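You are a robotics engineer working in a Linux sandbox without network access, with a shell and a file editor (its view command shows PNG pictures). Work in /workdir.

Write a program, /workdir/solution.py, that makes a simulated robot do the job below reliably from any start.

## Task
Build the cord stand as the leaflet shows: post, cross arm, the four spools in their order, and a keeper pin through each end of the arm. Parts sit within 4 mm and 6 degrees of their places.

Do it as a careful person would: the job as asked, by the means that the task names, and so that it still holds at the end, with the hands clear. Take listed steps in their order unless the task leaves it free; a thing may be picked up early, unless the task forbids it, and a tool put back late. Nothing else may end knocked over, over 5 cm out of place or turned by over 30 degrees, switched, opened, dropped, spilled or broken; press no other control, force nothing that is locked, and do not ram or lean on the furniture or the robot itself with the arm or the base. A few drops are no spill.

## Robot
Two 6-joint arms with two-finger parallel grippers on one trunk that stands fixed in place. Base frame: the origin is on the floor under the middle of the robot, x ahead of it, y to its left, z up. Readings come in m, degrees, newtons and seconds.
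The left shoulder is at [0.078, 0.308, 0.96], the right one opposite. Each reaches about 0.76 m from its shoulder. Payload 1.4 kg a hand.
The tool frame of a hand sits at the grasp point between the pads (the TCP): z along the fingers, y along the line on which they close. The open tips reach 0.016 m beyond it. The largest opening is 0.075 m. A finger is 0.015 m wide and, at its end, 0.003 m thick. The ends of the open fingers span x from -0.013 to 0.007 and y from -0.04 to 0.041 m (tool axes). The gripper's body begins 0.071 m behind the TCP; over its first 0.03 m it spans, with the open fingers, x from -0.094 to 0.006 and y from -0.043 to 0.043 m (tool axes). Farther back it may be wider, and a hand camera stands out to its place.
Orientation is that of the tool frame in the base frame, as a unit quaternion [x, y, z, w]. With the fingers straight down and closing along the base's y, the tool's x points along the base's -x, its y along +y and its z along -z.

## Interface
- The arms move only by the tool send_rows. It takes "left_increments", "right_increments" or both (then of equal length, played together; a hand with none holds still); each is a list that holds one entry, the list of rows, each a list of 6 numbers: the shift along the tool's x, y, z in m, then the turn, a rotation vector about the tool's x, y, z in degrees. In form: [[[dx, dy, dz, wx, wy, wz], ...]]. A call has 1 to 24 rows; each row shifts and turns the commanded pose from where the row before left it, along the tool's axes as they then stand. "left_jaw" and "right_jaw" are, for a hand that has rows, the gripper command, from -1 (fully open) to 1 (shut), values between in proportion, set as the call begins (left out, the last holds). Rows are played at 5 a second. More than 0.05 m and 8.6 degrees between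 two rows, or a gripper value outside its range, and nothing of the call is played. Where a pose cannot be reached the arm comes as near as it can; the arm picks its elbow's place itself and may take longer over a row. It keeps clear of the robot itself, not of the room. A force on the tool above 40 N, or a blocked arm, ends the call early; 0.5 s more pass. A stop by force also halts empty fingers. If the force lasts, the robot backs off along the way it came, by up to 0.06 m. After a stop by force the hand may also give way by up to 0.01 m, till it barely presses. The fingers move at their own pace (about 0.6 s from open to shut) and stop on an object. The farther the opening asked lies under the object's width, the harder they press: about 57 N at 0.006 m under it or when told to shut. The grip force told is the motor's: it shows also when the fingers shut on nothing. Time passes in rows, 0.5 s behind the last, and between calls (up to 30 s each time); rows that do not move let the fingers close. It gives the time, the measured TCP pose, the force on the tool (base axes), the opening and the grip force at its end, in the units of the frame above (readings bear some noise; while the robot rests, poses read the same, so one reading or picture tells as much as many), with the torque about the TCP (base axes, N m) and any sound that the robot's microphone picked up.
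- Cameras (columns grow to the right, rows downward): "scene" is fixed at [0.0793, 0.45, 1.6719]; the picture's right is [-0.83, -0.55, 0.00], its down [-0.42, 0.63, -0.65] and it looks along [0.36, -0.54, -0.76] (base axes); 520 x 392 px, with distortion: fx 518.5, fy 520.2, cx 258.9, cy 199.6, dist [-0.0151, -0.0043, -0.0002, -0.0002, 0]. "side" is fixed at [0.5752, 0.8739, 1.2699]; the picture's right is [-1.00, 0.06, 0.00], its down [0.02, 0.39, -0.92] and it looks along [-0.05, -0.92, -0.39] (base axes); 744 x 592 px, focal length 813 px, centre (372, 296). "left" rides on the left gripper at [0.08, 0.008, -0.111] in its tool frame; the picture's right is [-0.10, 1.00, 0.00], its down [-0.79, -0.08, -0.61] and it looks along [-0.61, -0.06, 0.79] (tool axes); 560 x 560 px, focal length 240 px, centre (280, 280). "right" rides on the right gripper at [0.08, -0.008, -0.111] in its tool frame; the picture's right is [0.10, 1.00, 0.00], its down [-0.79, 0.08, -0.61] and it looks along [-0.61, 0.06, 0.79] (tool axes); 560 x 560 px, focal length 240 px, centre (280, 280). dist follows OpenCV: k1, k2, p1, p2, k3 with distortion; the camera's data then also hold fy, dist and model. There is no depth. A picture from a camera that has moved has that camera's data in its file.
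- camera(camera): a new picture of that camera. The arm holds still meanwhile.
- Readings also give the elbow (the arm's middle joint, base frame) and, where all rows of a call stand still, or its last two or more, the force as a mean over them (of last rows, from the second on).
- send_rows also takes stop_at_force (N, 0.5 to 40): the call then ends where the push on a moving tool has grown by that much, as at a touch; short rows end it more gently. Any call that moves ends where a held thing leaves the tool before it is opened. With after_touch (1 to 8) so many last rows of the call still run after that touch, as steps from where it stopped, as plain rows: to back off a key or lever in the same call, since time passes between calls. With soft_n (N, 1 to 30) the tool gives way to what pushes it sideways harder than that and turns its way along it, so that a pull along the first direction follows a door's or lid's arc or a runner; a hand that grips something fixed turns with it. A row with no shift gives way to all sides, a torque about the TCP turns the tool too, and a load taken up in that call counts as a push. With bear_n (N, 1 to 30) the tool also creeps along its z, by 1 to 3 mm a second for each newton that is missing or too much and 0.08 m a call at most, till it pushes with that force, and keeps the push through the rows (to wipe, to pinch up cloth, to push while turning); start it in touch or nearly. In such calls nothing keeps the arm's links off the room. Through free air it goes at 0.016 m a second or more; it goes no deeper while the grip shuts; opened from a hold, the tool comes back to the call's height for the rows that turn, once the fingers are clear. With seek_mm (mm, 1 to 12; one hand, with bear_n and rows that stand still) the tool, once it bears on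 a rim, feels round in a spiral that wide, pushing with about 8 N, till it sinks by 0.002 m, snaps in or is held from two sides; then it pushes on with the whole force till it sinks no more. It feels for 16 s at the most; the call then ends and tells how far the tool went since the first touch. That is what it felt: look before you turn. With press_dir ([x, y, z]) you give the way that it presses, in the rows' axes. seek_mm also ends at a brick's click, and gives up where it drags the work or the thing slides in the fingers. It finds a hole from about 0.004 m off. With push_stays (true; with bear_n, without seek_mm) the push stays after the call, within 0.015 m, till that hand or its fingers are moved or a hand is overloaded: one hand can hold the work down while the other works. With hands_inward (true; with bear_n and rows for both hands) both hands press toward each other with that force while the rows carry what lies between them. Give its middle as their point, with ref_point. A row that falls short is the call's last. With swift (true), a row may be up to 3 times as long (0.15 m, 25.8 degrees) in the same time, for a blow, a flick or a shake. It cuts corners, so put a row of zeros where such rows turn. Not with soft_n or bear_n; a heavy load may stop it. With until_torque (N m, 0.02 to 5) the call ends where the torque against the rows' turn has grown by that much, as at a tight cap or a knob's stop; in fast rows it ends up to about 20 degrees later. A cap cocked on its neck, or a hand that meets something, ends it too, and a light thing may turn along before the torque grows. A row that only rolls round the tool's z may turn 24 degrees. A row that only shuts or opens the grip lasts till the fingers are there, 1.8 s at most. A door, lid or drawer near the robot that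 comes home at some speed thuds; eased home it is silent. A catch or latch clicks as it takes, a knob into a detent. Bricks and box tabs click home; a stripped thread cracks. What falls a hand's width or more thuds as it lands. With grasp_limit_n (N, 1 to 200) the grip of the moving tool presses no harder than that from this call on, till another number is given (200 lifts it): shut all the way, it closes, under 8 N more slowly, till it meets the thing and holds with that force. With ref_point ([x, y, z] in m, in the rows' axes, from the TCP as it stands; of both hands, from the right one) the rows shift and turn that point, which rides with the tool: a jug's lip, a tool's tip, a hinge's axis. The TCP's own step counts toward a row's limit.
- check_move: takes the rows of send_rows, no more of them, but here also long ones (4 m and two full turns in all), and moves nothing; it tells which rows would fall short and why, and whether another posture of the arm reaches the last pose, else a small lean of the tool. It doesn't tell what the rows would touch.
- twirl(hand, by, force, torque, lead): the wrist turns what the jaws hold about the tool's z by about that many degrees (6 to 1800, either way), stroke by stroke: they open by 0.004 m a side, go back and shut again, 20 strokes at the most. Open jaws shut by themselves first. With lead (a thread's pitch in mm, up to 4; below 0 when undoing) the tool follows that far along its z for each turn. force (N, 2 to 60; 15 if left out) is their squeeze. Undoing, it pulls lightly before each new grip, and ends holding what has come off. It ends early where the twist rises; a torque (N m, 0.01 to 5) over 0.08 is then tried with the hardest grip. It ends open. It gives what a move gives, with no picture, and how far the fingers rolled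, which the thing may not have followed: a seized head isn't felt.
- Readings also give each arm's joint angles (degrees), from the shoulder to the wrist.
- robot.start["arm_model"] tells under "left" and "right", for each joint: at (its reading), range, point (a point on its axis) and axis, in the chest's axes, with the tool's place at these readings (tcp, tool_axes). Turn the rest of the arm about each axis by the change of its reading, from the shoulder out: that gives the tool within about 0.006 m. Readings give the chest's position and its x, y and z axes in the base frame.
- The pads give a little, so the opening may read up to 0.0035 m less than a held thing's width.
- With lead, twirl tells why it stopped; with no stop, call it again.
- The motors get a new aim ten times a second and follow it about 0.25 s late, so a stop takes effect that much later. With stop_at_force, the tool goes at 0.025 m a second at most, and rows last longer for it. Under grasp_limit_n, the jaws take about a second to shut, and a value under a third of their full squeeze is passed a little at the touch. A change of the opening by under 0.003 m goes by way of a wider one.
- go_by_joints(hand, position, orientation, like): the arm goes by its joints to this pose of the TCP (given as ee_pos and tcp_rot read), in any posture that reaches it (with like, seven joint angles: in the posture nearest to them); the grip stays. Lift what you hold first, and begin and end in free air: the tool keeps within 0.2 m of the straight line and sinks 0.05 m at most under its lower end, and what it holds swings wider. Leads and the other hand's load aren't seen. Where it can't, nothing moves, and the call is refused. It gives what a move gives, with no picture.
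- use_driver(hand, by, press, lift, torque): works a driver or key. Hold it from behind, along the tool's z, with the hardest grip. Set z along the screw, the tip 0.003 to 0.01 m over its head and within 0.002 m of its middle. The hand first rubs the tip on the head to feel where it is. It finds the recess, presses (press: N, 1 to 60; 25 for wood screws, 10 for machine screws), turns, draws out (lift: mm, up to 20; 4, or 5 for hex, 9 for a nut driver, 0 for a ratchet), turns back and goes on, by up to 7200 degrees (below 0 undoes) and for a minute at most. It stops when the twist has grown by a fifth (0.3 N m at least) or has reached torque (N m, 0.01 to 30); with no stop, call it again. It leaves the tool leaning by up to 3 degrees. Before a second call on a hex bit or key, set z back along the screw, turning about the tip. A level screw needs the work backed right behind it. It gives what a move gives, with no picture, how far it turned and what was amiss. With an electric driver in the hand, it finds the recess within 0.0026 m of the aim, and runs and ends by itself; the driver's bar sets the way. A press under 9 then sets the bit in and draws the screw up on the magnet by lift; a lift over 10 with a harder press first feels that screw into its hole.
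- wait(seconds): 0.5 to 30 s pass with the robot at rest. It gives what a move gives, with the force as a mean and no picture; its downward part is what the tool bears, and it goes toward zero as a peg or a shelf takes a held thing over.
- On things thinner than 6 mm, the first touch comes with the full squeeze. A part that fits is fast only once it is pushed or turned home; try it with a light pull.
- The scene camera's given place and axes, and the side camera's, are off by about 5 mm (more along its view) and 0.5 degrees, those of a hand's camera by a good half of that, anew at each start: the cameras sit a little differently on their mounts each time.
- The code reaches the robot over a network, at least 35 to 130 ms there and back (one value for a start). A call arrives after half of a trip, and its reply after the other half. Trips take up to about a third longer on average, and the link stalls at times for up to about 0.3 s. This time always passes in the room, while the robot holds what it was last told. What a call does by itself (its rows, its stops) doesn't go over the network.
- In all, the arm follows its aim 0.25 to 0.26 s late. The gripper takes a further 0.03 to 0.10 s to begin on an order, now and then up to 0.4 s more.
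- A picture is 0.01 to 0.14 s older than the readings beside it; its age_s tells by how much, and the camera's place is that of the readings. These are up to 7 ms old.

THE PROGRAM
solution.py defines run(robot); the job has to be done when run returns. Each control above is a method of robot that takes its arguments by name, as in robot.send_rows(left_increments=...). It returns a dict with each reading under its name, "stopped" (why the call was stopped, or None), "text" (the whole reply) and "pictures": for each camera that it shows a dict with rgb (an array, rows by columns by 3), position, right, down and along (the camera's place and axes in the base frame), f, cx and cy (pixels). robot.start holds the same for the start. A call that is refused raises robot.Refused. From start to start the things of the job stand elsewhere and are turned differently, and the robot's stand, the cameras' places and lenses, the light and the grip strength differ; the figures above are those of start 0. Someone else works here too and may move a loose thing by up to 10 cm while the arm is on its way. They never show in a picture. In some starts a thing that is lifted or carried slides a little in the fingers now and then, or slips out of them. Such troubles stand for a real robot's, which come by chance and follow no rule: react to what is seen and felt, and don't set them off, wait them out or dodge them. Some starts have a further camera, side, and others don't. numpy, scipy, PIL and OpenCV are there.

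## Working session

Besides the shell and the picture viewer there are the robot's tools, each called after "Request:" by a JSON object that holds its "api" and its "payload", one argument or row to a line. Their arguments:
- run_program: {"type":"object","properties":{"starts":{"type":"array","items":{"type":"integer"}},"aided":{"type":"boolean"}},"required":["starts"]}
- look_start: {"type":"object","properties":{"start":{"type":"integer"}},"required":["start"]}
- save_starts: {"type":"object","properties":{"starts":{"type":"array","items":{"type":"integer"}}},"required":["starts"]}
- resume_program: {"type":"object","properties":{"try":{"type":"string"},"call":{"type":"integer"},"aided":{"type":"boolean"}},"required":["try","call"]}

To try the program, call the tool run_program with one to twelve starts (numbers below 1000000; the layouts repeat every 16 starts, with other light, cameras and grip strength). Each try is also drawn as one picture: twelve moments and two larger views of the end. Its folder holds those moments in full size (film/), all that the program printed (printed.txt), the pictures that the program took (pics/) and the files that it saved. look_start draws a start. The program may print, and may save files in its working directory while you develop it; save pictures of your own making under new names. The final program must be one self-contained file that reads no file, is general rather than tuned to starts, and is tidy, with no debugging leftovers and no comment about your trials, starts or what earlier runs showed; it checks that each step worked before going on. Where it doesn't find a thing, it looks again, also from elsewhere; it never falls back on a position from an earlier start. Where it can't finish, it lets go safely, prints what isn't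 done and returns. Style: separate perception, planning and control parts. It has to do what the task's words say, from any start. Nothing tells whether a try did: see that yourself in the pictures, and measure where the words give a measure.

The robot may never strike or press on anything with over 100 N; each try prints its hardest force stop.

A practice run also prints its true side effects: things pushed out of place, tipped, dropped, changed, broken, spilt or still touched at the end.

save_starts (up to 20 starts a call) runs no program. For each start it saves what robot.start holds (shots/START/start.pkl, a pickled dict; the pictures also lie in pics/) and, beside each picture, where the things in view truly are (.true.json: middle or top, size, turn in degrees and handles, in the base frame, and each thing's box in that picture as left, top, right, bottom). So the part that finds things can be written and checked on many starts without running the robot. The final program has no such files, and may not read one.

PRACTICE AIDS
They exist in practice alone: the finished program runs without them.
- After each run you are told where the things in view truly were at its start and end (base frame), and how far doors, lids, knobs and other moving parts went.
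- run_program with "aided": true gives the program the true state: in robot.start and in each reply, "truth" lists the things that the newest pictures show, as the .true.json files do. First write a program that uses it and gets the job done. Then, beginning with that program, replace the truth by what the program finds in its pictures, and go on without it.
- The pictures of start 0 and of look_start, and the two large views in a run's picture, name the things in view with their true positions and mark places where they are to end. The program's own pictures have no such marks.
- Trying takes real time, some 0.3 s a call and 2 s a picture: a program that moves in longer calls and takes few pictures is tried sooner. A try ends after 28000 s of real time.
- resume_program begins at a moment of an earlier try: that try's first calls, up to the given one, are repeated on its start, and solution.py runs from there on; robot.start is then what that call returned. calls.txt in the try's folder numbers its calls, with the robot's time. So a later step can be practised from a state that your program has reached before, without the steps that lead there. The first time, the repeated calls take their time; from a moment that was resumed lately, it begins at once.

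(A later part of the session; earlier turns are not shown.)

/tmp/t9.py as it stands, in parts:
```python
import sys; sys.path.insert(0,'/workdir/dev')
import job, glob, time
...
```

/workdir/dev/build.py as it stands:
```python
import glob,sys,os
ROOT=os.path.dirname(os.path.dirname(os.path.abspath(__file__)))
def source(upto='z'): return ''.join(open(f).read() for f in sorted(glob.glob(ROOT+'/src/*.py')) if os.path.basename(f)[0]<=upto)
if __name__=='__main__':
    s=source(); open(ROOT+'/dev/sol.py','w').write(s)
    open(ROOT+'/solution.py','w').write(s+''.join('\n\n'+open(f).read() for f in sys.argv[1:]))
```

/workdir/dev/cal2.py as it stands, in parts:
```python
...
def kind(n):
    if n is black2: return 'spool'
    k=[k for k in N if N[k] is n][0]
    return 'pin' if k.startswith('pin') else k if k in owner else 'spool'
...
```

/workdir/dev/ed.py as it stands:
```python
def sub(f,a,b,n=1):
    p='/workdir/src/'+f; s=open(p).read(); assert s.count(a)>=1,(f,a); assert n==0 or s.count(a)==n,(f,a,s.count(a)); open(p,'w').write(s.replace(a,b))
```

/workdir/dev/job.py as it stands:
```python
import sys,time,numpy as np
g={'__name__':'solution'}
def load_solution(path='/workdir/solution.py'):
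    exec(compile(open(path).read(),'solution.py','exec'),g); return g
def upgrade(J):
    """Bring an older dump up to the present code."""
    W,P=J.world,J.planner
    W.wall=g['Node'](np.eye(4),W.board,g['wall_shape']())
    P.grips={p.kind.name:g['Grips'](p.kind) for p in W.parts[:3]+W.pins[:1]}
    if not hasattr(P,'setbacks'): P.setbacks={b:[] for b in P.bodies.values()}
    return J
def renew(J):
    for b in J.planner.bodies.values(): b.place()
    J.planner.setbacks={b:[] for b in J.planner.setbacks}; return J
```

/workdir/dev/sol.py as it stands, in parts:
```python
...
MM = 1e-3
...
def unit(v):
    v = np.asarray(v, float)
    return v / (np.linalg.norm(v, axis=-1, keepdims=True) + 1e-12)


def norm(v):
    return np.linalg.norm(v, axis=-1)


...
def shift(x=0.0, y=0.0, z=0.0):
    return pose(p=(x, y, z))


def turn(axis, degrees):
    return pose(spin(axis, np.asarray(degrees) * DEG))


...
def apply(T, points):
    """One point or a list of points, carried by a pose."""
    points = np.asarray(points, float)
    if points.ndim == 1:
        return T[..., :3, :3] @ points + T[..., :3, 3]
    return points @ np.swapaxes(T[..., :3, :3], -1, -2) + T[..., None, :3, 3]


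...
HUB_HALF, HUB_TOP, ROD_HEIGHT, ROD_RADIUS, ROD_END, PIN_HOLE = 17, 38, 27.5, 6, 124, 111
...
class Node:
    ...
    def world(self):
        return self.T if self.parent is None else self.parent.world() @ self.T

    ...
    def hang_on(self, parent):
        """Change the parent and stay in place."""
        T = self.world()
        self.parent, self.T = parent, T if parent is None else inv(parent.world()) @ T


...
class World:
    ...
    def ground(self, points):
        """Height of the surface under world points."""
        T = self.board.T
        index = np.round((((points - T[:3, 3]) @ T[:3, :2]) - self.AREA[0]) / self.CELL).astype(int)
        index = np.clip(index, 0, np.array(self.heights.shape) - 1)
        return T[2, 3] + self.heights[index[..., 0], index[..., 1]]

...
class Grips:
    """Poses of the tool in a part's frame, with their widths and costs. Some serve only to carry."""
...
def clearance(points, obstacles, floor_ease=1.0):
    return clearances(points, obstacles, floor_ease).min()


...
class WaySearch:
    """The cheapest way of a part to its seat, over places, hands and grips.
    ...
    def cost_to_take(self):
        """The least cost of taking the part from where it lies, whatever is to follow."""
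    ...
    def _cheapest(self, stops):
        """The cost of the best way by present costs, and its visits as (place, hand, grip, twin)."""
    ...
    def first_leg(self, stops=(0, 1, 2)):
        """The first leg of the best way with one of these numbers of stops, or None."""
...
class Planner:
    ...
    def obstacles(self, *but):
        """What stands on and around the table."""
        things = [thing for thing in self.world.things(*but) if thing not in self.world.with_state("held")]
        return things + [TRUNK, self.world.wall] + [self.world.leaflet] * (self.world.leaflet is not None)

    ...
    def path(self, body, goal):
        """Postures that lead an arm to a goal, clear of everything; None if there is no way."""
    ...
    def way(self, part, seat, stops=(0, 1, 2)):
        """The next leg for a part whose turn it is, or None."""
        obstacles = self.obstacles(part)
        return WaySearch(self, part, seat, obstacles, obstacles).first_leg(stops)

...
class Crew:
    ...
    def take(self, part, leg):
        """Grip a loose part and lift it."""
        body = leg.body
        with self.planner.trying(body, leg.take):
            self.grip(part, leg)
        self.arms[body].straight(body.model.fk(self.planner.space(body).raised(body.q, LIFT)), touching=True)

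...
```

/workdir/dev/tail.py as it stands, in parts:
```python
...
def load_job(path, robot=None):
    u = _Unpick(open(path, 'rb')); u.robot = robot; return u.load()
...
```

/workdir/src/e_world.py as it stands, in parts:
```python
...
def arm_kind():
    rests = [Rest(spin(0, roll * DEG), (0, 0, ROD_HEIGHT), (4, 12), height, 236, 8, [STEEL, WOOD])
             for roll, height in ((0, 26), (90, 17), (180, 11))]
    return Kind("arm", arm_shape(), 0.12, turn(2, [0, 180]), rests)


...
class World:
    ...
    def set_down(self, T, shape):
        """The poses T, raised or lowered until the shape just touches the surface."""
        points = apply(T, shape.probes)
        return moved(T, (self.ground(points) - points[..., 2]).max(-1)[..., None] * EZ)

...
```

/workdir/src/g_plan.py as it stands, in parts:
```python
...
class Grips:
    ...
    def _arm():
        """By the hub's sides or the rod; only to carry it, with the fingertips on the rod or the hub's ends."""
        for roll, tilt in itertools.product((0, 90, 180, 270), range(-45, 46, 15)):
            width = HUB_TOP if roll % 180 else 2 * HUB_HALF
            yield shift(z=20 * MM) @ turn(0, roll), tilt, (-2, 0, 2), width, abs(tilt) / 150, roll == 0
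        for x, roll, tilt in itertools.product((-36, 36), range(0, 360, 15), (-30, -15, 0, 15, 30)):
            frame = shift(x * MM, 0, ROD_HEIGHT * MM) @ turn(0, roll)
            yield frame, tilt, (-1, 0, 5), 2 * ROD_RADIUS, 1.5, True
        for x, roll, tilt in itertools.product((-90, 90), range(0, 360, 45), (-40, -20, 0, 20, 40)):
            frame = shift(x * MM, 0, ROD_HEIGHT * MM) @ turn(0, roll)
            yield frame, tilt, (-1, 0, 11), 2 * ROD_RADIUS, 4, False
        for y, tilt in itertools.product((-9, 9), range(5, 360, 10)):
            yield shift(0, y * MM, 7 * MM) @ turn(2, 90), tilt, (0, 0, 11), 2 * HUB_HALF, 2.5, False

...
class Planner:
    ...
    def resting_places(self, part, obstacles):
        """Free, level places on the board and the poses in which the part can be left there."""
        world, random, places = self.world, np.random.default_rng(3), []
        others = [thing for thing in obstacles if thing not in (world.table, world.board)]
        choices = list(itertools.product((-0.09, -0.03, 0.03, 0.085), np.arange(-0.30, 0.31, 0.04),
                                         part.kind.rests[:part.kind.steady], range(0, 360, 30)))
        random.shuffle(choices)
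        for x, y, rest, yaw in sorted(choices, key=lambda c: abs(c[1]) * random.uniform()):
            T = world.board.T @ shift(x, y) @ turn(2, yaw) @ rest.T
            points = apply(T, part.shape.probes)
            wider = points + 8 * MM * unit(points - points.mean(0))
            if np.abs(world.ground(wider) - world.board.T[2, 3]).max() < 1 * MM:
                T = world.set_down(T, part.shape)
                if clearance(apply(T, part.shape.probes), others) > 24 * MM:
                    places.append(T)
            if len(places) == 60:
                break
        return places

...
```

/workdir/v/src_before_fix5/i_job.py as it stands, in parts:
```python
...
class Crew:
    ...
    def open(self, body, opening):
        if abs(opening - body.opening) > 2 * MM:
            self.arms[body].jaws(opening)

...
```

```bash
cd /workdir && python - <<'EOF'
import sys; sys.path.insert(0,'/workdir/dev')
from ed import sub
sub('e_world.py','''turn(2, [0, 180]), rests)''','''turn(2, [0, 180]), rests, steady=3)''')
EOF
python dev/build.py dev/tail.py; sed -i 's/^P.grips\[.arm.\]=G=/W.arm.kind.steady=3; P.grips["arm"]=G=/' /tmp/t9.py; python /tmp/t9.py
cat > /tmp/map2.py <<'EOF'
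import sys; sys.path.insert(0,'/workdir/dev')
import job, glob, time
g=job.load_solution(); globals().update({k:v for k,v in g.items() if k[0]!='_'})
g['_S']['out']=open('/dev/null','w')
np.set_printoptions(precision=3,suppress=True,linewidth=200)
J=job.renew(load_job('runs/029_start183/job_72_t.pkl')); W,P=J.world,J.planner
W.arm.kind.steady=arm_kind().steady
P.grips['arm']=Grips(W.arm.kind); p=W.arm; p.state='loose'; s=P.seats[1]
t0=time.time(); leg=P.way(p,s); print('as it lay:',leg and (leg.body.side,leg.final,leg.cost,leg.width,np.round(leg.take.tool[:3,:3],2)),time.time()-t0)
leaf=W.leaflet
r=int(sys.argv[1]); rest=p.kind.rests[r]
for yaw in (0,45,90,135):
    row=[]; t0=time.time()
    for x in (0.62,0.66,0.68,0.70,0.72,0.74,0.76,0.78):
        p.T=W.set_down(shift(x,-0.117,0.8)@turn(2,yaw)@rest.T,p.shape)
        if clearance(apply(p.T,p.shape.probes),[W.leaflet])<0: row.append('   L '); continue
        leg=P.way(p,s); row.append('%5.1f'%(leg.cost if leg else np.inf))
    print(r,'%3d'%yaw,' '.join(row),round(time.time()-t0))
EOF
nproc; for r in 0 1 2; do python /tmp/map2.py $r > /tmp/m$r.txt & done; wait; cat /tmp/m[012].txt
```

```text
3.547470263383985
None 51
1 184 0 3.861312544641473 True 8
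1 229 1 3.7069283309444527 True 8
1 248 1 1.7394157519719022 True 8
1 278 1 1.047470263383985 True 6
[(array([0.61, 0.01, 0.79]), array([ 0.,  0., -1.])), (array([0.61, 0.05, 0.79]), array([-0., -0., -1.])), (array([0.58, 0.01, 0.77]), array([1., 0., 0.])), (array([0.61, 0.01, 0.75]), array([0., 0., 1.])), (array([0.61, 0.09, 0.75]), array([0., 0., 1.])), (array([0.61, 0.01, 0.79]), array([-0., -0., -1.])), (array([ 0.61, -0.03,  0.79]), array([ 0.,  0., -1.])), (array([0.61, 0.05, 0.75]), array([0., 0., 1.])), (array([0.61, 0.09, 0.75]), array([0., 0., 1.])), (array([0.61, 0.05, 0.75]), array([0., 0., 1.]))]
2
as it lay: None 1.3520448207855225
0   0   1.4   1.4   1.6    L     L     L     L     L  0
0  45   1.4   1.5   1.5   1.5   1.6   2.0    L     L  0
0  90   1.5   1.5   1.5   1.5   1.5   1.7   1.7   2.3 1
0 135   2.3   1.9   2.5   2.6    L     L     L     L  0
as it lay: None 0.8938074111938477
1   0   1.6   8.9   9.3    L     L     L     L     L  2
1  45   2.2   6.9  11.8   8.0   9.9   9.4    L     L  3
1  90   6.8   7.3   7.3   7.5   8.0   9.9  11.0  17.8 5
1 135   7.3   7.3   7.4   7.9    L     L     L     L  2
as it lay: None 1.0755043029785156
2   0  13.3   inf   inf    L     L     L     L     L  2
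2  45  10.4  18.3   inf   inf   inf   inf    L     L  3
2  90  14.5   inf  13.7  13.6  14.3   inf   inf   inf 4
2 135  10.1  13.1  15.6  17.0    L     L     L     L  3
```

```bash
cd /workdir && sed -i 's/P.way(p,s)/P.way(p,s,(0,1,2,3))/g' /tmp/map2.py; for r in 1 2; do python /tmp/map2.py $r > /tmp/m$r.txt & done; wait; cat /tmp/m[12].txt
```

```text
as it lay: None 1.1475603580474854
1   0   1.6   8.9   9.3    L     L     L     L     L  1
1  45   2.2   6.9  11.8   8.0   9.9   9.4    L     L  3
1  90   6.8   7.3   7.3   7.5   8.0   9.9  11.0  17.8 5
1 135   7.3   7.3   7.4   7.9    L     L     L     L  2
as it lay: None 1.1464028358459473
2   0  13.3   inf   inf    L     L     L     L     L  1
2  45  10.4  18.3   inf   inf   inf   inf    L     L  3
2  90  14.5   inf  13.7  13.6  14.3   inf   inf   inf 7
2 135  10.1  13.1  15.6  17.0    L     L     L     L  3
```

```bash
cd /workdir && python - <<'EOF'
import sys; sys.path.insert(0,'/workdir/dev')
from ed import sub
sub('g_plan.py','''        """Free, level places on the board and the poses in which the part can be left there."""''',
'''        """Poses in which a part can be left on free, level places of the board; the long arm also behind it."""''')
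sub('g_plan.py','''        choices = list(itertools.product((-0.09, -0.03, 0.03, 0.085), np.arange(-0.30, 0.31, 0.04),
                                         part.kind.rests[:part.kind.steady], range(0, 360, 30)))''',
'''        choices = list(itertools.product((-0.09, -0.03, 0.03, 0.085) + (0.16,) * (part is world.arm),
                                         np.arange(-0.30, 0.31, 0.04), part.kind.rests[:part.kind.steady],
                                         range(0, 360, 30)))''')
sub('g_plan.py','''            wider = points + 8 * MM * unit(points - points.mean(0))
            if np.abs(world.ground(wider) - world.board.T[2, 3]).max() < 1 * MM:
''','''            ground = world.ground(points + 8 * MM * unit(points - points.mean(0)))
            if ground.max() < min(ground.min(), world.board.T[2, 3]) + 1 * MM:
''')
sub('g_plan.py','''            if len(places) == 60:''','''            if len(places) == 40 + 20 * part.kind.steady ** 2 // 4:''') if 0 else None
EOF
python dev/build.py dev/tail.py; python /tmp/t9.py | head -6; for r in 1 2; do python /tmp/map2.py $r > /tmp/m$r.txt & done; wait; cat /tmp/m[12].txt
```

```text
3.547470263383985
None 62
1 184 0 3.861312544641473 True 11
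1 229 1 0.32178602423945807 False 14
1 248 1 1.7394157519719022 True 6
1 278 1 1.047470263383985 True 6
as it lay: None 1.1811823844909668
1   0   1.6   inf   inf    L     L     L     L     L  1
1  45   2.2   inf   inf   inf   inf   inf    L     L  3
1  90   inf   inf   inf   inf   inf   inf   inf   inf 5
1 135   inf   9.2   inf   inf    L     L     L     L  2
as it lay: None 1.2106950283050537
2   0   inf   inf   inf    L     L     L     L     L  1
2  45   inf   inf   inf   inf   inf   inf    L     L  2
2  90   inf   inf   inf   inf   inf   inf   inf   inf 5
2 135   inf   inf   inf   inf    L     L     L     L  2
```

```bash
cd /workdir && python - <<'EOF'
import sys; sys.path.insert(0,'/workdir/dev')
from ed import sub
sub('g_plan.py','''            if len(places) == 60:''','''            if len(places) == (60 if part.kind.round else 240):''')
EOF
python dev/build.py dev/tail.py; python /tmp/t9.py | head -6; for r in 1 2; do python /tmp/map2.py $r > /tmp/m$r.txt & done; wait; cat /tmp/m[12].txt
```

```text
3.547470263383985
<solution.Leg object at 0x7f9219bf8c20> 159
1 184 0 3.861312544641473 True 34
1 229 1 3.7069283309444527 True 40
1 248 1 1.7394157519719022 True 20
1 278 1 1.047470263383985 True 18
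as it lay: ('right', np.False_, np.float64(18.30923256298725), np.float64(0.012), array([[-0.1 ,  0.7 ,  0.71],
       [ 0.99,  0.07,  0.07],
       [ 0.  ,  0.72, -0.7 ]])) 3.083526611328125
1   0   1.6   8.9   9.3    L     L     L     L     L  2
1  45   2.2   6.9  11.8   8.0   9.9   9.4    L     L  6
1  90   6.8   7.3   7.3   7.5   8.0   9.9  11.0  17.8 11
1 135   7.3   7.3   7.4   7.9    L     L     L     L  5
as it lay: ('right', np.False_, np.float64(18.30923256298725), np.float64(0.012), array([[-0.1 ,  0.7 ,  0.71],
       [ 0.99,  0.07,  0.07],
       [ 0.  ,  0.72, -0.7 ]])) 3.141455888748169
2   0  13.3   inf   inf    L     L     L     L     L  3
2  45  10.4  18.3   inf   inf  20.0   inf    L     L  8
2  90  14.5  18.6  13.7  13.6  14.3  18.7  19.3   inf 12
2 135  10.1  13.1  15.6  17.0    L     L     L     L  9
```

```bash
cd /workdir && cat > /tmp/t10.py <<'EOF'
import sys; sys.path.insert(0,'/workdir/dev')
import job, glob, time
g=job.load_solution(); globals().update({k:v for k,v in g.items() if k[0]!='_'})
g['_S']['out']=open('/dev/null','w')
np.set_printoptions(precision=2,suppress=True,linewidth=200)
J=job.renew(load_job('runs/029_start183/job_72_t.pkl')); W,P=J.world,J.planner
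W.arm.kind.steady=3; P.grips['arm']=G=Grips(W.arm.kind); p=W.arm; p.state='loose'; s=P.seats[1]
for x,yaw in ((0.66,0),(0.68,45),(0.62,0),(0.62,90)):
    p.T=W.set_down(shift(x,-0.117,0.8)@turn(2,yaw)@p.kind.rests[2].T,p.shape)
    obs=P.obstacles(p); S=WaySearch(P,p,s,obs,obs)
    print(x,yaw,S.cost_to_take()); leg=S.first_leg(); print(leg and leg.cost, len(S.places),len(S.visits))
    for c in (1,2,3):
        tot,keys=S._cheapest(c); print(c,tot,[(int(k[0]),int(k[1]),int(k[2]),round(float(S.costs[k]),1),k in S.visits) for k in keys] if tot<np.inf else '')
    for h,gi,t in zip(*np.nonzero(S.costs[0]<np.inf)):
        print('   ',h,gi,t,round(S.costs[0,h,gi,t],1),(0,h,gi,t) in S.visits, (S.costs[2:,h,gi]<np.inf).sum())
EOF
python /tmp/t10.py 2>&1 | head -90
```

```text
0.66 0 0.3154770020690075
None 159 1
1 inf 
2 inf 
3 inf 
    1 12 0 0.0 True 0
    1 187 0 0.1 False 0
0.68 45 0.9644984113767405
None 159 1
1 inf 
2 inf 
3 inf 
    1 12 0 0.7 True 0
    1 43 0 0.3 False 0
    1 187 0 1.3 False 0
0.62 0 0.4398465696647862
13.26848835552298 159 8
1 13.26848835552298 [(0, 1, 192, 4.2, True), (131, 1, 192, 0.3, True), (131, 1, 53, 0.3, True), (1, 1, 53, 0.0, True)]
2 15.019375939229196 [(0, 1, 227, 1.7, True), (8, 1, 227, 0.0, False), (8, 1, 47, 0.0, False), (131, 1, 47, 0.0, False), (131, 1, 53, 0.3, True), (1, 1, 53, 0.0, True)]
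3 18.219375939229195 [(0, 1, 227, 1.7, True), (8, 1, 227, 0.0, False), (8, 1, 47, 0.0, False), (131, 1, 47, 0.0, False), (131, 1, 19, 0.0, False), (131, 1, 19, 0.0, False), (131, 1, 53, 0.3, True), (1, 1, 53, 0.0, True)]
    1 12 0 0.2 True 0
    1 13 0 0.2 True 0
    1 186 0 0.0 False 2
    1 187 0 0.0 False 0
    1 192 0 4.2 True 31
    1 227 0 1.7 True 15
0.62 90 2.5
14.522529306924255 159 18
1 14.522529306924255 [(0, 1, 192, 5.4, True), (131, 1, 192, 0.3, True), (131, 1, 53, 0.3, True), (1, 1, 53, 0.0, True)]
2 14.602304232042798 [(0, 1, 279, 0.0, True), (154, 1, 279, 0.0, False), (154, 1, 192, 0.0, False), (131, 1, 192, 0.3, True), (131, 1, 53, 0.3, True), (1, 1, 53, 0.0, True)]
3 17.8023042320428 [(0, 1, 279, 0.0, True), (154, 1, 279, 0.0, False), (154, 1, 192, 0.0, False), (131, 1, 192, 0.3, True), (131, 1, 19, 0.0, False), (131, 1, 19, 0.0, False), (131, 1, 53, 0.3, True), (1, 1, 53, 0.0, True)]
    1 184 0 4.0 True 36
    1 192 1 5.4 True 31
    1 229 1 4.0 True 41
    1 248 1 2.7 True 26
    1 249 1 0.0 True 22
    1 250 1 0.1 False 12
    1 278 1 2.7 True 26
    1 279 1 0.0 True 26
    1 280 1 0.0 False 20
    1 281 1 0.6 False 6
```

```bash
cd /workdir && python - <<'EOF'
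import sys; sys.path.insert(0,'/workdir/dev')
from ed import sub
sub('g_plan.py','''            width = HUB_TOP if roll % 180 else 2 * HUB_HALF
            yield shift(z=20 * MM) @ turn(0, roll), tilt''','''            width, height = HUB_TOP if roll % 180 else 2 * HUB_HALF, 12 if roll == 180 else 20
            yield shift(z=height * MM) @ turn(0, roll), tilt''')
EOF
python dev/build.py dev/tail.py; sed -i 's/P.way(p,s,(0,1,2,3))/P.way(p,s)/g' /tmp/map2.py; for r in 1 2; do python /tmp/map2.py $r > /tmp/m$r.txt & done; wait; cat /tmp/m[12].txt; cat dev/tail.py; ls dev
```

```text
as it lay: ('right', np.False_, np.float64(18.30923256298725), np.float64(0.012), array([[-0.1 ,  0.7 ,  0.71],
       [ 0.99,  0.07,  0.07],
       [ 0.  ,  0.72, -0.7 ]])) 3.0735602378845215
1   0   1.6   8.9   9.3    L     L     L     L     L  2
1  45   2.2   6.9  11.8   8.0   9.9   9.4    L     L  6
1  90   6.8   7.3   7.3   7.5   8.0   9.9  11.0  17.8 10
1 135   7.3   7.3   7.4   7.9    L     L     L     L  4
as it lay: ('right', np.False_, np.float64(18.30923256298725), np.float64(0.012), array([[-0.1 ,  0.7 ,  0.71],
       [ 0.99,  0.07,  0.07],
       [ 0.  ,  0.72, -0.7 ]])) 3.174858808517456
2   0  13.3   inf   inf    L     L     L     L     L  3
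2  45  10.4  18.3   inf   inf  20.0   inf    L     L  8
2  90  14.5  18.6  13.7  13.6  14.3  18.7  19.3   inf 11
2 135  10.1  13.1  15.6  17.0    L     L     L     L  8
import time as _time, pickle as _pickle, os as _os, traceback as _tb
np.set_printoptions(precision=1, suppress=True, linewidth=200)
_S = dict(n=0, t0=_time.process_time(), clock=0, calls=0, sets=[], log=None, out=None, truth=None, views={})
def note(*w): print(f"[{_S['calls']:3d} {_S['clock']:4.0f}s p{_S['n']:02d}]", *[round(float(x), 2) if isinstance(x, (float, np.floating)) else x for x in w], flush=True, file=_S['out'])
class _Rec:
    def __init__(s, r): s.r, s.start, s.Refused = r, r.start, r.Refused; _S['log'] = open('log.pkl', 'wb'); s._dump('start', {}, r.start)
    def _dump(s, name, kw, rep):
        d = dict(rep); d['pictures'] = {k: dict(v, rgb=cv2.imencode('.png', v['rgb'])[1]) for k, v in rep.get('pictures', {}).items()}
        _pickle.dump((name, kw, d), _S['log']); _S['log'].flush()
    def __getattr__(s, name):
        def f(**kw):
            try: rep = getattr(s.r, name)(**kw)
            except s.Refused as e: note('REFUSED', name, e); raise
            _S['calls'] += 1; _S['clock'] = rep.get('clock', _S['clock']); s._dump(name, kw, rep)
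            if name == 'camera': _S['n'] += 1; _S['truth'] = rep.get('truth')
            else:
                _flush()
                odd = [l for l in rep['text'].splitlines() if not l.startswith(('left_', 'right_', 'clock', 'chest', 'stops so far', 'stopped in')) and 'joints allow' not in l]
                if rep['stopped'] or odd: note('text', rep['stopped'], ' | '.join(odd)[:300])
            return rep
        return f
def _flush():
    for n, view in _S['views'].values():
        last = {}
        for e, p, r in _S['sets']:
            if e.view is view: last[id(e.thing.shape), id(e.thing) if isinstance(e.thing, Part) else 0] = (p, e.found, e.trust, r)
        _pickle.dump(('overlay', n, list(last.values())), _S['log'])
    _S['sets'], _S['views'] = [], {}
_fit = fit
def fit(views, things, scene, free, *a, **k):
    sets, covs = _fit(views, things, scene, free, *a, **k)
    if isinstance(things[0], Part) or things[0].parent is not None or len(things) > 1:
        _S['sets'] += [(e, np.float32(e.view.project(apply(e.thing.world(), e.points))[0]), np.float32(e.residuals())) for e in sets]
    _S['last'] = support(sets, *things)
    return sets, covs
_take = Eyes._take
def _take2(s, name): v = _take(s, name); v.number = _S['n']; _S['views'][id(v)] = (_S['n'], v); return v
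Eyes._take = _take2
_look = Eyes.look
def _look2(s, name):
    b = s.bodies.get(name); T = b and b.tool.T; v = _look(s, name)
    x = gap(T, b.tool.T) / POSE_UNITS if b else np.zeros(6)
    if v is None or _S['last'][0] < .9 or _S['last'][1] < 500 or norm(x[:3]) > 2.5 or not b: note('look', name, v is not None, np.round(_S['last'][0], 2), int(_S['last'][1]), x)
    return v
Eyes.look = _look2
def _node(n): return (n.world(), n.T, n.cov)
def _snap(eyes, views, part, what):
    W = eyes.world
    d = dict(what=what, board=W.board.T, foot=_node(W.foot), part=W.parts.index(part), parts=[(p.state, *_node(p)) for p in W.parts],
             views=[(v.number, v.eye.world(), v.tones[0, 0].copy(), [(n.world(), _SHAPES.index(n.shape)) for n in v.robot]) for v in views])
    _pickle.dump(('snap', _S['n'], d), _S['log'])
_SHAPES = [FINGER_SHAPES[1], FINGER_SHAPES[-1], *LINKS, PALM, CAMERA]
_measure = Eyes.measure
def _measure2(s, views, part):
    _snap(s, views, part, 'measure')
    T = part.T; r = _measure(s, views, part); x = gap(T @ pose(p=part.shape.centre), part.T @ pose(p=part.shape.centre)) / POSE_UNITS
    if r is None and part.state != 'loose' or r is not None and (r < .72 or norm(x[:3]) > 1.5 or norm(x[3:]) > 2.5): note('      measure', part.name, part.state, r, int(_S['last'][1]), x)
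    return r
Eyes.measure = _measure2
_find = Finder.find
def _find2(s, part, near=None):
    r = _find(s, part, near); note('find', part.name, 'near' if near else '', r, r and apply(inv(s.world.board.T), part.centre()) / MM); return r
Finder.find = _find2
_reach = Arm.reach
def _reach2(s, T, within, point=ORIGIN, *a, **k):
    n = _S['calls']; _reach(s, T, within, point, *a, **k); m = (apply(s.body.tool.T, point) - apply(T, point)) / MM
    if _S['calls'] - n > 3 or norm(m) > 2: note('      reach', _S['calls'] - n, 'calls, miss', m, gap(s.body.tool.T, T)[3:] / DEG)
Arm.reach = _reach2
_jaws = Arm.jaws
def _jaws2(s, *a, **k):
    _jaws(s, *a, **k)
    if not a[0]: note('   jaws', s.body.side, round(s.body.opening / MM, 1))
Arm.jaws = _jaws2
_send = Arm._send
def _send2(s, poses, **k):
    _pickle.dump(('command', s.body.side, (s.command, np.array(poses), s.learned.copy(), s.body.motors.copy(), s.body.held is not None)), _S['log']); _send(s, poses, **k)
Arm._send = _send2
_run = run
def run(robot):
    _S['out'] = open('notes.txt', 'w')
    try: _run(_Rec(robot))
    except Exception: print(_tb.format_exc())
    _flush(); _S['log'].flush(); note('END cpu', _time.process_time() - _S['t0'])
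class _Pick(_pickle.Pickler):
    def persistent_id(s, o):
        if isinstance(o, type) and globals().get(o.__name__) is o and o.__module__ == Node.__module__: return ('name', o.__name__)
        if isinstance(o, _Rec): return ('robot', '')
        if isinstance(o, View): return ('none', '')
        if isinstance(o, ConvexHull): return ('hull', o.points.tolist())
        return None
class _Unpick(_pickle.Unpickler):
    def persistent_load(s, p):
        return globals()[p[1]] if p[0] == 'name' else s.robot if p[0] == 'robot' else ConvexHull(np.array(p[1])) if p[0] == 'hull' else None
def load_job(path, robot=None):
    u = _Unpick(open(path, 'rb')); u.robot = robot; return u.load()
def dump_job(tag):
    import gzip
    with open(f"job_{_S['calls']}_{tag}.pkl", 'wb') as f: _Pick(f).dump(_S['job'])
_init = Job.__init__
def _init2(s, robot): _init(s, robot); _S['job'] = s
Job.__init__ = _init2
_note = note
def note(*w):
    _note(*w)
    if w[0] == 'TROUBLE' and _S.get('troubles', 0) < 4 and _S.get('lasttrouble') != str(w[1]):
        _S['troubles'] = _S.get('troubles', 0) + 1; _S['lasttrouble'] = str(w[1]); dump_job('t')
_read = Body.read
def _read2(s, reply): s.force = np.array(reply[s.side + "_wrist_force"]); _read(s, reply)
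Body.read = _read2
an1.py
an10.py
an11.py
an12.py
an13.py
an14.py
an15.py
an16.py
an17.py
an18.py
an19.py
an2.py
an3.py
an4.py
an5.py
an6.py
an7.py
an8.py
an9.py
base0.py
build.py
cal1.py
cal2.py
cal3.py
calls.py
colour0.py
crop.py
draw.py
ed.py
final.py
fing.py
fing2.py
fits.py
job.py
lib.py
mkresume.sh
models_cal.py
mont.py
ov.py
p0_math.py
p1_kin.py
p2_shapes.py
p4_fit.py
path.py
play.py
replay.py
resume.py
slips.py
snap.py
sol.py
t0.py
t0b.py
t_black.py
t_black2.py
t_col.py
t_col2.py
t_enter.py
t_far.py
t_far2.py
t_label.py
t_pin.py
t_pin2.py
t_pin3.py
t_plan.py
t_route.py
t_route2.py
t_show.py
t_start.py
t_watch.py
t_watch2.py
t_why.py
t_zone.py
tail.py
tail_reseat.py
tr.py
w2.py
wall.py
where.py
wire.py
wire2.py
x_fric.py
x_noise.py
x_rig.py
```

```bash
cd /workdir && python - <<'EOF'
import sys; sys.path.insert(0,'/workdir/dev')
from ed import sub
sub('g_plan.py','''            ground = world.ground(points + 8 * MM * unit(points - points.mean(0)))
            if ground.max() < min(ground.min(), world.board.T[2, 3]) + 1 * MM:
''','''            outward = points - points.mean(0)
            ground = world.ground(points + 8 * MM * unit(outward))
            if ground.max() < min(ground[norm(outward) < 0.045].min(), world.board.T[2, 3]) + 1 * MM:
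''')
EOF
python dev/build.py dev/tail.py; for r in 1 2; do python /tmp/map2.py $r > /tmp/m$r.txt & done; wait; cat /tmp/m[12].txt; cat dev/resume.py dev/mkresume.sh dev/tail_reseat.py
```

```text
as it lay: ('right', np.False_, np.float64(10.93705109614455), np.float64(0.034), array([[-0.56, -0.1 ,  0.82],
       [-0.06,  0.99,  0.09],
       [-0.83,  0.  , -0.56]])) 1.4838206768035889
1   0   1.6   5.2   5.5    L     L     L     L     L  3
1  45   2.2   5.3   7.0   7.8   9.9   9.4    L     L  8
1  90   6.6   7.3   7.3   7.5   8.0   9.9  11.0  17.6 14
1 135   7.3   7.3   7.4   7.9    L     L     L     L  6
as it lay: ('right', np.False_, np.float64(10.93705109614455), np.float64(0.034), array([[-0.56, -0.1 ,  0.82],
       [-0.06,  0.99,  0.09],
       [-0.83,  0.  , -0.56]])) 1.4921023845672607
2   0  10.6  10.7  10.9    L     L     L     L     L  5
2  45  10.4  10.8  11.3   inf  18.7  18.2    L     L  11
2  90  10.6  10.6  10.3  10.3  10.4  10.8  15.8   inf 10
2 135   9.9   9.9  10.8  10.0    L     L     L     L  6
def _init3(s, robot):
    J = load_job(RESUME, robot); s.__dict__ = J.__dict__; W, P = s.world, s.planner
    W.wall = Node(np.eye(4), W.board, wall_shape()); P.grips = {p.kind.name: Grips(p.kind) for p in W.parts[:3] + W.pins[:1]}
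    P.setbacks = {b: [] for b in P.bodies.values()}
    for a in s.crew.arms.values(): a.command = None
    s.crew.survey = lambda: s.crew.notice_drops(); _S['job'] = s
    global dump_job
    dump_job = lambda tag: None
Job.__init__ = _init3
cd /workdir; python dev/build.py dev/tail.py dev/resume.py; echo "RESUME = '$1'" >> solution.py
import time as _time, pickle as _pickle, os as _os, traceback as _tb
np.set_printoptions(precision=1, suppress=True, linewidth=200)
_S = dict(n=0, t0=_time.process_time(), clock=0, calls=0, sets=[], log=None, out=None, truth=None, views={})
def note(*w): print(f"[{_S['calls']:3d} {_S['clock']:4.0f}s p{_S['n']:02d}]", *[round(float(x), 2) if isinstance(x, (float, np.floating)) else x for x in w], flush=True, file=_S['out'])
class _Rec:
    def __init__(s, r): s.r, s.start, s.Refused = r, r.start, r.Refused; _S['log'] = open('log.pkl', 'wb'); s._dump('start', {}, r.start)
    def _dump(s, name, kw, rep):
        d = dict(rep); d['pictures'] = {k: dict(v, rgb=cv2.imencode('.png', v['rgb'])[1]) for k, v in rep.get('pictures', {}).items()}
        _pickle.dump((name, kw, d), _S['log']); _S['log'].flush()
    def __getattr__(s, name):
        def f(**kw):
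            try: rep = getattr(s.r, name)(**kw)
            except s.Refused as e: note('REFUSED', name, e); raise
            _S['calls'] += 1; _S['clock'] = rep.get('clock', _S['clock']); s._dump(name, kw, rep)
            if name == 'camera': _S['n'] += 1; _S['truth'] = rep.get('truth')
            else:
                _flush()
                odd = [l for l in rep['text'].splitlines() if not l.startswith(('left_', 'right_', 'clock', 'chest', 'stops so far', 'stopped in')) and 'joints allow' not in l]
                if rep['stopped'] or odd: note('text', rep['stopped'], ' | '.join(odd)[:300])
            return rep
        return f
def _flush():
    for n, view in _S['views'].values():
        last = {}
        for e, p, r in _S['sets']:
            if e.view is view: last[id(e.thing.shape), id(e.thing) if isinstance(e.thing, Part) else 0] = (p, e.found, e.trust, r)
        _pickle.dump(('overlay', n, list(last.values())), _S['log'])
    _S['sets'], _S['views'] = [], {}
_fit = fit
def fit(views, things, scene, free, *a, **k):
    sets, covs = _fit(views, things, scene, free, *a, **k)
    if isinstance(things[0], Part) or things[0].parent is not None or len(things) > 1:
        _S['sets'] += [(e, np.float32(e.view.project(apply(e.thing.world(), e.points))[0]), np.float32(e.residuals())) for e in sets]
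    _S['last'] = support(sets, *things)
    return sets, covs
_take = Eyes._take
def _take2(s, name): v = _take(s, name); v.number = _S['n']; _S['views'][id(v)] = (_S['n'], v); return v
Eyes._take = _take2
_look = Eyes.look
def _look2(s, name):
    b = s.bodies.get(name); T = b and b.tool.T; v = _look(s, name)
    x = gap(T, b.tool.T) / POSE_UNITS if b else np.zeros(6)
    if v is None or _S['last'][0] < .9 or _S['last'][1] < 500 or norm(x[:3]) > 2.5 or not b: note('look', name, v is not None, np.round(_S['last'][0], 2), int(_S['last'][1]), x)
    return v
Eyes.look = _look2
def _node(n): return (n.world(), n.T, n.cov)
def _snap(eyes, views, part, what):
    W = eyes.world
    d = dict(what=what, board=W.board.T, foot=_node(W.foot), part=W.parts.index(part), parts=[(p.state, *_node(p)) for p in W.parts],
             views=[(v.number, v.eye.world(), v.tones[0, 0].copy(), [(n.world(), _SHAPES.index(n.shape)) for n in v.robot]) for v in views])
    _pickle.dump(('snap', _S['n'], d), _S['log'])
_SHAPES = [FINGER_SHAPES[1], FINGER_SHAPES[-1], *LINKS, PALM, CAMERA]
_measure = Eyes.measure
def _measure2(s, views, part):
    _snap(s, views, part, 'measure')
    T = part.T; r = _measure(s, views, part); x = gap(T @ pose(p=part.shape.centre), part.T @ pose(p=part.shape.centre)) / POSE_UNITS
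    if r is None and part.state != 'loose' or r is not None and (r < .72 or norm(x[:3]) > 1.5 or norm(x[3:]) > 2.5): note('      measure', part.name, part.state, r, int(_S['last'][1]), x)
    return r
Eyes.measure = _measure2
_find = Finder.find
def _find2(s, part, near=None):
    r = _find(s, part, near); note('find', part.name, 'near' if near else '', r, r and apply(inv(s.world.board.T), part.centre()) / MM); return r
Finder.find = _find2
_reach = Arm.reach
def _reach2(s, T, within, point=ORIGIN, *a, **k):
    n = _S['calls']; _reach(s, T, within, point, *a, **k); m = (apply(s.body.tool.T, point) - apply(T, point)) / MM
    if _S['calls'] - n > 3 or norm(m) > 2: note('      reach', _S['calls'] - n, 'calls, miss', m, gap(s.body.tool.T, T)[3:] / DEG)
Arm.reach = _reach2
_jaws = Arm.jaws
def _jaws2(s, *a, **k):
    _jaws(s, *a, **k)
    if not a[0]: note('   jaws', s.body.side, round(s.body.opening / MM, 1))
Arm.jaws = _jaws2
_send = Arm._send
def _send2(s, poses, **k):
    _pickle.dump(('command', s.body.side, (s.command, np.array(poses), s.learned.copy(), s.body.motors.copy(), s.body.held is not None)), _S['log']); _send(s, poses, **k)
Arm._send = _send2
_run = run
def run(robot):
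    _S['out'] = open('notes.txt', 'w')
    try: _run(_Rec(robot))
    except Exception: print(_tb.format_exc())
    _flush(); _S['log'].flush(); note('END cpu', _time.process_time() - _S['t0'])
class _Pick(_pickle.Pickler):
    def persistent_id(s, o):
        if isinstance(o, type) and globals().get(o.__name__) is o and o.__module__ == Node.__module__: return ('name', o.__name__)
        if isinstance(o, _Rec): return ('robot', '')
        if isinstance(o, View): return ('none', '')
        if isinstance(o, ConvexHull): return ('hull', o.points.tolist())
        return None
class _Unpick(_pickle.Unpickler):
    def persistent_load(s, p):
        return globals()[p[1]] if p[0] == 'name' else s.robot if p[0] == 'robot' else ConvexHull(np.array(p[1])) if p[0] == 'hull' else None
def load_job(path, robot=None):
    u = _Unpick(open(path, 'rb')); u.robot = robot; return u.load()
def dump_job(tag):
    import gzip
    with open(f"job_{_S['calls']}_{tag}.pkl", 'wb') as f: _Pick(f).dump(_S['job'])
_init = Job.__init__
def _init2(s, robot): _init(s, robot); _S['job'] = s
Job.__init__ = _init2
_note = note
def note(*w):
    _note(*w)
    if w[0] == 'TROUBLE' and _S.get('troubles', 0) < 4 and _S.get('lasttrouble') != str(w[1]):
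        _S['troubles'] = _S.get('troubles', 0) + 1; _S['lasttrouble'] = str(w[1]); dump_job('t')
_read = Body.read
def _read2(s, reply): s.force = np.array(reply[s.side + "_wrist_force"]); _read(s, reply)
Body.read = _read2

_fill = Job.fill
_done = set()
def _again(s, seat):
    note("FORCED reseat", seat.name, gap(seat.T, seat.tenant().T) / POSE_UNITS)
    try: s.reseat(seat)
    except Trouble as t: note("FORCED trouble", t); s.crew.notice_drops()
    _fill(s, seat)
def _fill2(s, seat):
    _fill(s, seat)
    k = s.planner.seats.index(seat)
    if k not in _done:
        _done.add(k)
        for j in {0: [0], 1: [1], 3: [2], 6: [6], 7: [7, 4, 3, 5, 1]}.get(k, []): _again(s, s.planner.seats[j])
Job.fill = _fill2
```

```bash
cd /workdir && sed -i 's/^    P.setbacks = /    W.arm.kind.steady = 3; P.setbacks = /' dev/resume.py && sh dev/mkresume.sh /workdir/runs/029_start183/job_72_t.pkl && tail -12 solution.py
```

```text
def _init3(s, robot):
    J = load_job(RESUME, robot); s.__dict__ = J.__dict__; W, P = s.world, s.planner
    W.wall = Node(np.eye(4), W.board, wall_shape()); P.grips = {p.kind.name: Grips(p.kind) for p in W.parts[:3] + W.pins[:1]}
    W.arm.kind.steady = 3; P.setbacks = {b: [] for b in P.bodies.values()}
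    for a in s.crew.arms.values(): a.command = None
    s.crew.survey = lambda: s.crew.notice_drops(); _S['job'] = s
    global dump_job
    dump_job = lambda tag: None
Job.__init__ = _init3
RESUME = '/workdir/runs/029_start183/job_72_t.pkl'
```

Request:
{"api": "resume_program", "payload": {
  "try": "029_start183",
  "call": 72
}}

```text
start 183: the program ran to its end; ended at 756 s after 323 calls; force stops 0; side effects: none; picture: runs/030_start183/film.png
truly, at the start (base frame, m): stand post middle [0.45, -0.125, 0.811], turned -90.0 degrees; cross arm middle [0.662, -0.109, 0.764], turned -99.0 degrees; black cord spool middle [0.456, 0.468, 0.765], turned -143.0 degrees; red cord spool middle [0.498, 0.27, 0.773], turned 38.0 degrees; green cord spool middle [0.363, 0.132, 0.764], turned 131.0 degrees; blue cord spool middle [0.487, 0.189, 0.773], turned 58.0 degrees; keeper pin middle [0.542, -0.231, 0.755], turned -168.0 degrees; keeper pin middle [0.454, -0.287, 0.755], turned 60.0 degrees; stand foot middle [0.485, 0.025, 0.767], turned -90.0 degrees; blue work board middle [0.525, 0.025, 0.756], turned -90.0 degrees
truly, at the end (base frame, m): stand post middle [0.485, 0.026, 0.819], turned -90.0 degrees; cross arm middle [0.485, 0.026, 0.881], turned 90.0 degrees; black cord spool middle [0.485, 0.063, 0.887], turned 90.0 degrees; red cord spool middle [0.486, -0.011, 0.887], turned -90.0 degrees; green cord spool middle [0.485, 0.103, 0.887], turned 91.0 degrees; blue cord spool middle [0.486, -0.051, 0.887], turned -90.0 degrees; keeper pin middle [0.486, -0.085, 0.891], turned 160.0 degrees; keeper pin middle [0.485, 0.137, 0.891], turned 81.0 degrees
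Trying again (blue spool): stopped in row 9 (left hand): the held thing left the tool; the commanded pose is now the measured one.
The cord stand is built.
```

View /workdir/runs/030_start183/film.png

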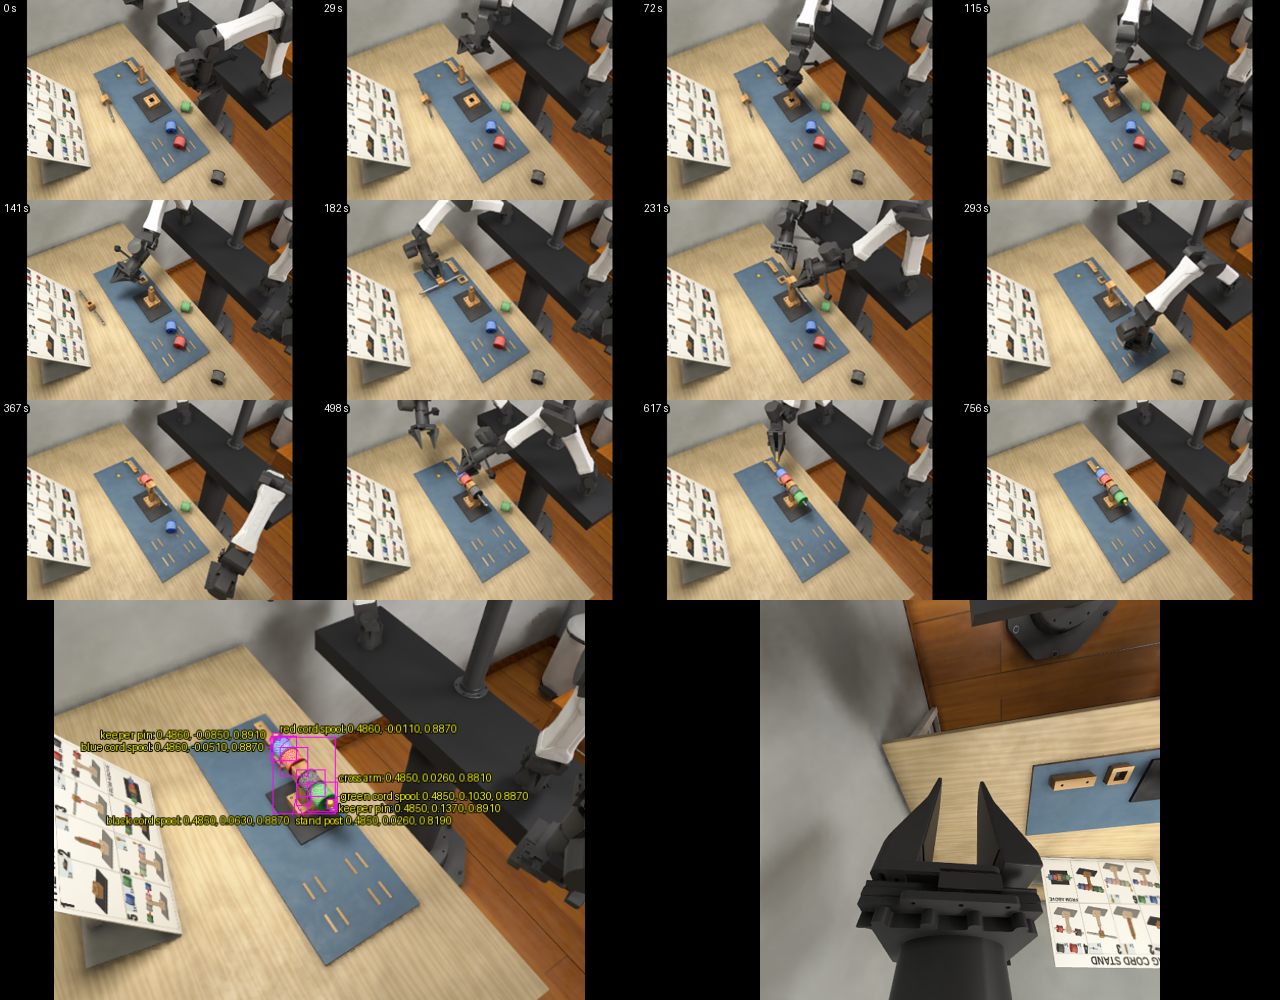

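```bash
cd /workdir; sed -n 1,40p runs/030_start183/notes.txt
```

```text
[  1    0s p01] look scene True 0.97 1273 [0. 0. 0. 0. 0. 0.]
[  2    0s p02] look side True 0.95 1211 [0. 0. 0. 0. 0. 0.]
[  2    0s p02] find cross arm  True [ 214.  -146.7   10.7]
[  2    0s p02] RESULT post [ 0.3  0.2 -0.2 -0.  -0.1  0.2]
[  2    0s p02] fetch cross arm right False 10.57 width 34.0 0.33 0.0
[  6  152s p03] look right True 1.0 468 [-0.1  0.1  0.1 -0.  -0.   0.1]
[  6  152s p03]       measure cross arm loose 0.9 776 [ 1.6  0.3 -0.3  0.9 -0.1  0. ]
[  8  155s p04] look right True 1.0 368 [-0.3  0.  -0.  -0.  -0.  -0. ]
[ 12  162s p04]    jaws right 33.7
[ 13  164s p04] deliver cross arm ('right', np.False_, np.float64(7.7))
[ 16  174s p05] look right True 0.99 1619 [-1.9  1.6 -0.8 -0.1 -0.5  0.1]
[ 16  174s p05]       measure keeper pin loose 0.71 126 [ 0.  -0.3 -0.4 -0.1  0.2  0. ]
[ 16  174s p05]       colours keeper pin 0.83 False
[ 16  174s p05] find keeper pin near True [  17.6 -256.3    6.3]
[ 20  182s p05]       reach 4 calls, miss [ 0.3 -0.8 -2.2] [-0.1  0.2 -0. ]
[ 24  188s p06]       measure cross arm loose 0.89 754 [ 0.3 -0.8 -2.   2.9 -0.1  0.4]
[ 24  188s p06] fetch cross arm left True 2.65 width 12.0 1.0 0.0
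[ 30  204s p07] look left True 0.93 1871 [ 2.8  2.6  4.8 -0.6  0.4  0.5]
[ 36  214s p08]       reach 4 calls, miss [ 1.1 -1.3  2.6] [-0.4  0.1 -0. ]
[ 37  215s p08]    jaws left 10.9
[ 38  218s p08] deliver cross arm ('left', True, np.float64(0.6))
[ 40  226s p08]    watch cost 1.67
[ 42  232s p08] watcher True True
[ 44  232s p10] look right True 0.88 1542 [ 0.2 -0.6  0.3  0.1 -0.1  0. ]
[ 44  232s p10]       measure cross arm held 0.91 1020 [ 2.5  1.  -0.6  3.2 -2.  -4.3]
[ 44  232s p10]    miss [-0.1  4.5 29. ] [-0.9 -4.   2.2] True 0.91 base [-0.1  0.1  0.1  0.   0.2  0.2]
[ 50  243s p10]       reach 6 calls, miss [ 0.  -0.3  0.4] [ 0.1  0.  -0. ]
[ 52  243s p12]    miss [-0.3 -1.1 26.3] [-0.6 -0.4 -0.2] True 0.92 base [-0.1  0.2 -0.1  0.1  0.1  0.3]
[ 53  246s p12] entered [2.7 4.7] [-0.4  0.2 -1.6]
[ 55  246s p14]    miss [0.4 0.6 4.1] [2.1 0.6 0.6] True 0.89 base [ 0.  -0.   0.  -0.9 -0.8  0.6]
[ 56  248s p14] slid [2.2 0.9] [ 0.4 -0.7 -1.6]
[ 57  250s p14] pushed [ 1.6 -2. ] [-1.5  0.7  5.2]
[ 60  251s p16]       measure post built 0.94 163 [ 1.3 -1.1 -0.   1.1  1.3 -0.5]
[ 60  251s p16]    miss [-0.3 -0.1  1.3] [-1.4 -0.3 -0. ] True 0.86 base [-0.1  0.1  0.   0.1  0.5  0.1]
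[ 61  254s p16] pushed [ 0.8 -3.4] [-1.4  0.6  8.2]
[ 64  256s p18]    miss [-0.3 -1.1  1.3] [-2.3 -0.6  0.2] True 0.84 base [-0.4 -0.   0.  -0.   0.9  0.1]
[ 65  258s p18] pushed [ 1.7 -6. ] [-1.3  1.  11. ]
[ 68  260s p20]    miss [-0.1 -1.8  1.1] [-3.2 -1.2  0.4] True 0.86 base [-0.4 -0.   0.  -0.2  1.1  0.2]
[ 72  265s p22]       measure post built 0.52 311 [-0.9 -0.3 -0.   0.5 -1.1 -0.1]
[ 72  265s p22]    in seat 0.88 1 [-0.3 -0.5  0.8 -0.7  0.4 -0.6]
```

```bash
cd /workdir && python dev/build.py dev/tail.py && cat > /tmp/map3.py <<'EOF'
import sys; sys.path.insert(0,'/workdir/dev')
import job, glob, time
g=job.load_solution(); globals().update({k:v for k,v in g.items() if k[0]!='_'})
g['_S']['out']=open('/dev/null','w')
np.set_printoptions(precision=3,suppress=True,linewidth=200)
J=job.renew(load_job('runs/029_start183/job_72_t.pkl')); W,P=J.world,J.planner
P.grips={p.kind.name:Grips(p.kind) for p in W.parts[:3]+W.pins[:1]}
what=sys.argv[1]
if what=='post':
    p=W.post; s=P.seats[0]; p.hang_on(None); p.state='loose'; p.seat=None
else:
    for s,q in zip(P.seats[:6],W.parts): q.state,q.parent,q.T,q.seat='built',s.base,s.T,s
    p=W.pins[0]; s=P.seats[6]
for y in (-0.1,0.03):
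  for yaw in (0,45,90,135,180):
    row=[]; t0=time.time()
    for x in (0.58,0.61,0.63,0.67,0.69,0.71,0.73,0.75,0.77):
        p.T=W.set_down(shift(x,y,0.8)@turn(2,yaw)@p.kind.rests[0].T,p.shape)
        if clearance(apply(p.T,p.shape.probes),[W.leaflet])<0: row.append('   L '); continue
        obs=P.obstacles(p); row.append('%5.1f'%WaySearch(P,p,s,obs,obs).cost_to_take())
    print(what,y,'%3d'%yaw,' '.join(row),round(time.time()-t0))
EOF
for r in post pin; do python /tmp/map3.py $r > /tmp/m$r.txt & done; wait; cat /tmp/mpost.txt /tmp/mpin.txt; cat dev/slips.py | head -40
```

```text
post -0.1   0   inf   inf   inf   inf   inf   inf   inf    L     L  0
post -0.1  45   inf   inf   inf   inf   inf   inf   inf   inf   inf 0
post -0.1  90   inf   inf   inf   inf   inf   inf   inf   inf   inf 0
post -0.1 135   inf   inf   inf   inf   inf   inf   inf   inf    L  0
post -0.1 180   inf   inf   inf   0.4   inf   inf   inf    L     L  0
post 0.03   0   1.8   inf   inf   inf   inf   inf   inf   inf   inf 0
post 0.03  45   inf   inf   inf   inf   inf   inf   inf   inf   inf 0
post 0.03  90   inf   inf   inf   inf   inf   inf   inf   inf   inf 0
post 0.03 135   0.5   inf   inf   1.5   inf   inf   inf   inf   inf 0
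post 0.03 180   0.3   inf   inf   inf   inf   inf   inf   inf   inf 0
pin -0.1   0   5.2   5.0   7.1   0.8   3.5   5.4   inf   inf   inf 1
pin -0.1  45   0.5   0.6   0.6   1.6   4.1   5.7   inf   inf   inf 1
pin -0.1  90   1.0   4.7   5.4  10.5   inf   inf   inf   inf   inf 2
pin -0.1 135   inf   inf   6.2  10.3   inf   inf   inf   inf   inf 1
pin -0.1 180   5.2   4.6   2.9   1.2   inf   inf   inf   inf   inf 1
pin 0.03   0   inf   inf   inf   inf   inf   inf   inf   inf   inf 1
pin 0.03  45   inf  11.2   5.2   inf   inf   inf   inf   inf   inf 1
pin 0.03  90   2.1   6.0  10.1   inf   inf   inf   inf   inf   inf 1
pin 0.03 135   inf   5.9   2.3   inf   inf   inf   inf   inf   inf 1
pin 0.03 180   inf   inf   inf   inf   inf   inf   inf   inf   inf 1
import sys,pickle,glob,numpy as np
np.set_printoptions(precision=3,suppress=True,linewidth=200)
def entries(run):
    f=open(f'/workdir/runs/{run}/log.pkl','rb')
    while True:
        try: yield pickle.load(f)
        except EOFError: return
if __name__=='__main__':
  for d in sorted(glob.glob('/workdir/runs/*/log.pkl')):
    run=d.split('/')[-2]
    if len(sys.argv)>1 and not any(a in run for a in sys.argv[1:]): continue
    prev=None;n=0; shut={}
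    try:
      for e in entries(run):
        if e[0] in('overlay','snap','command'): continue
        n+=1; r=e[2]
        for h in('left','right'):
            if e[1].get(h+'_jaw')==1.0: shut[h]=(r['clock'],np.array(r[h+'_ee_pos']))
        if 'left the tool' in str(r.get('stopped'))+r.get('text',''):
            h='left' if 'left_increments' in e[1] else 'right'
            rows=np.array(e[1][h+'_increments'][0])
            print(run,n,h,r['stopped'],'rows',len(rows),'from',prev[h+'_ee_pos'],'to',r[h+'_ee_pos'],'clock',prev['clock'],r['clock'],'gripped',shut.get(h),'w',prev[h+'_grip_width'],r[h+'_grip_width'])
        if 'clock' in r and 'left_ee_pos' in r: prev=r
    except Exception as x: print(run,'err',x)
```

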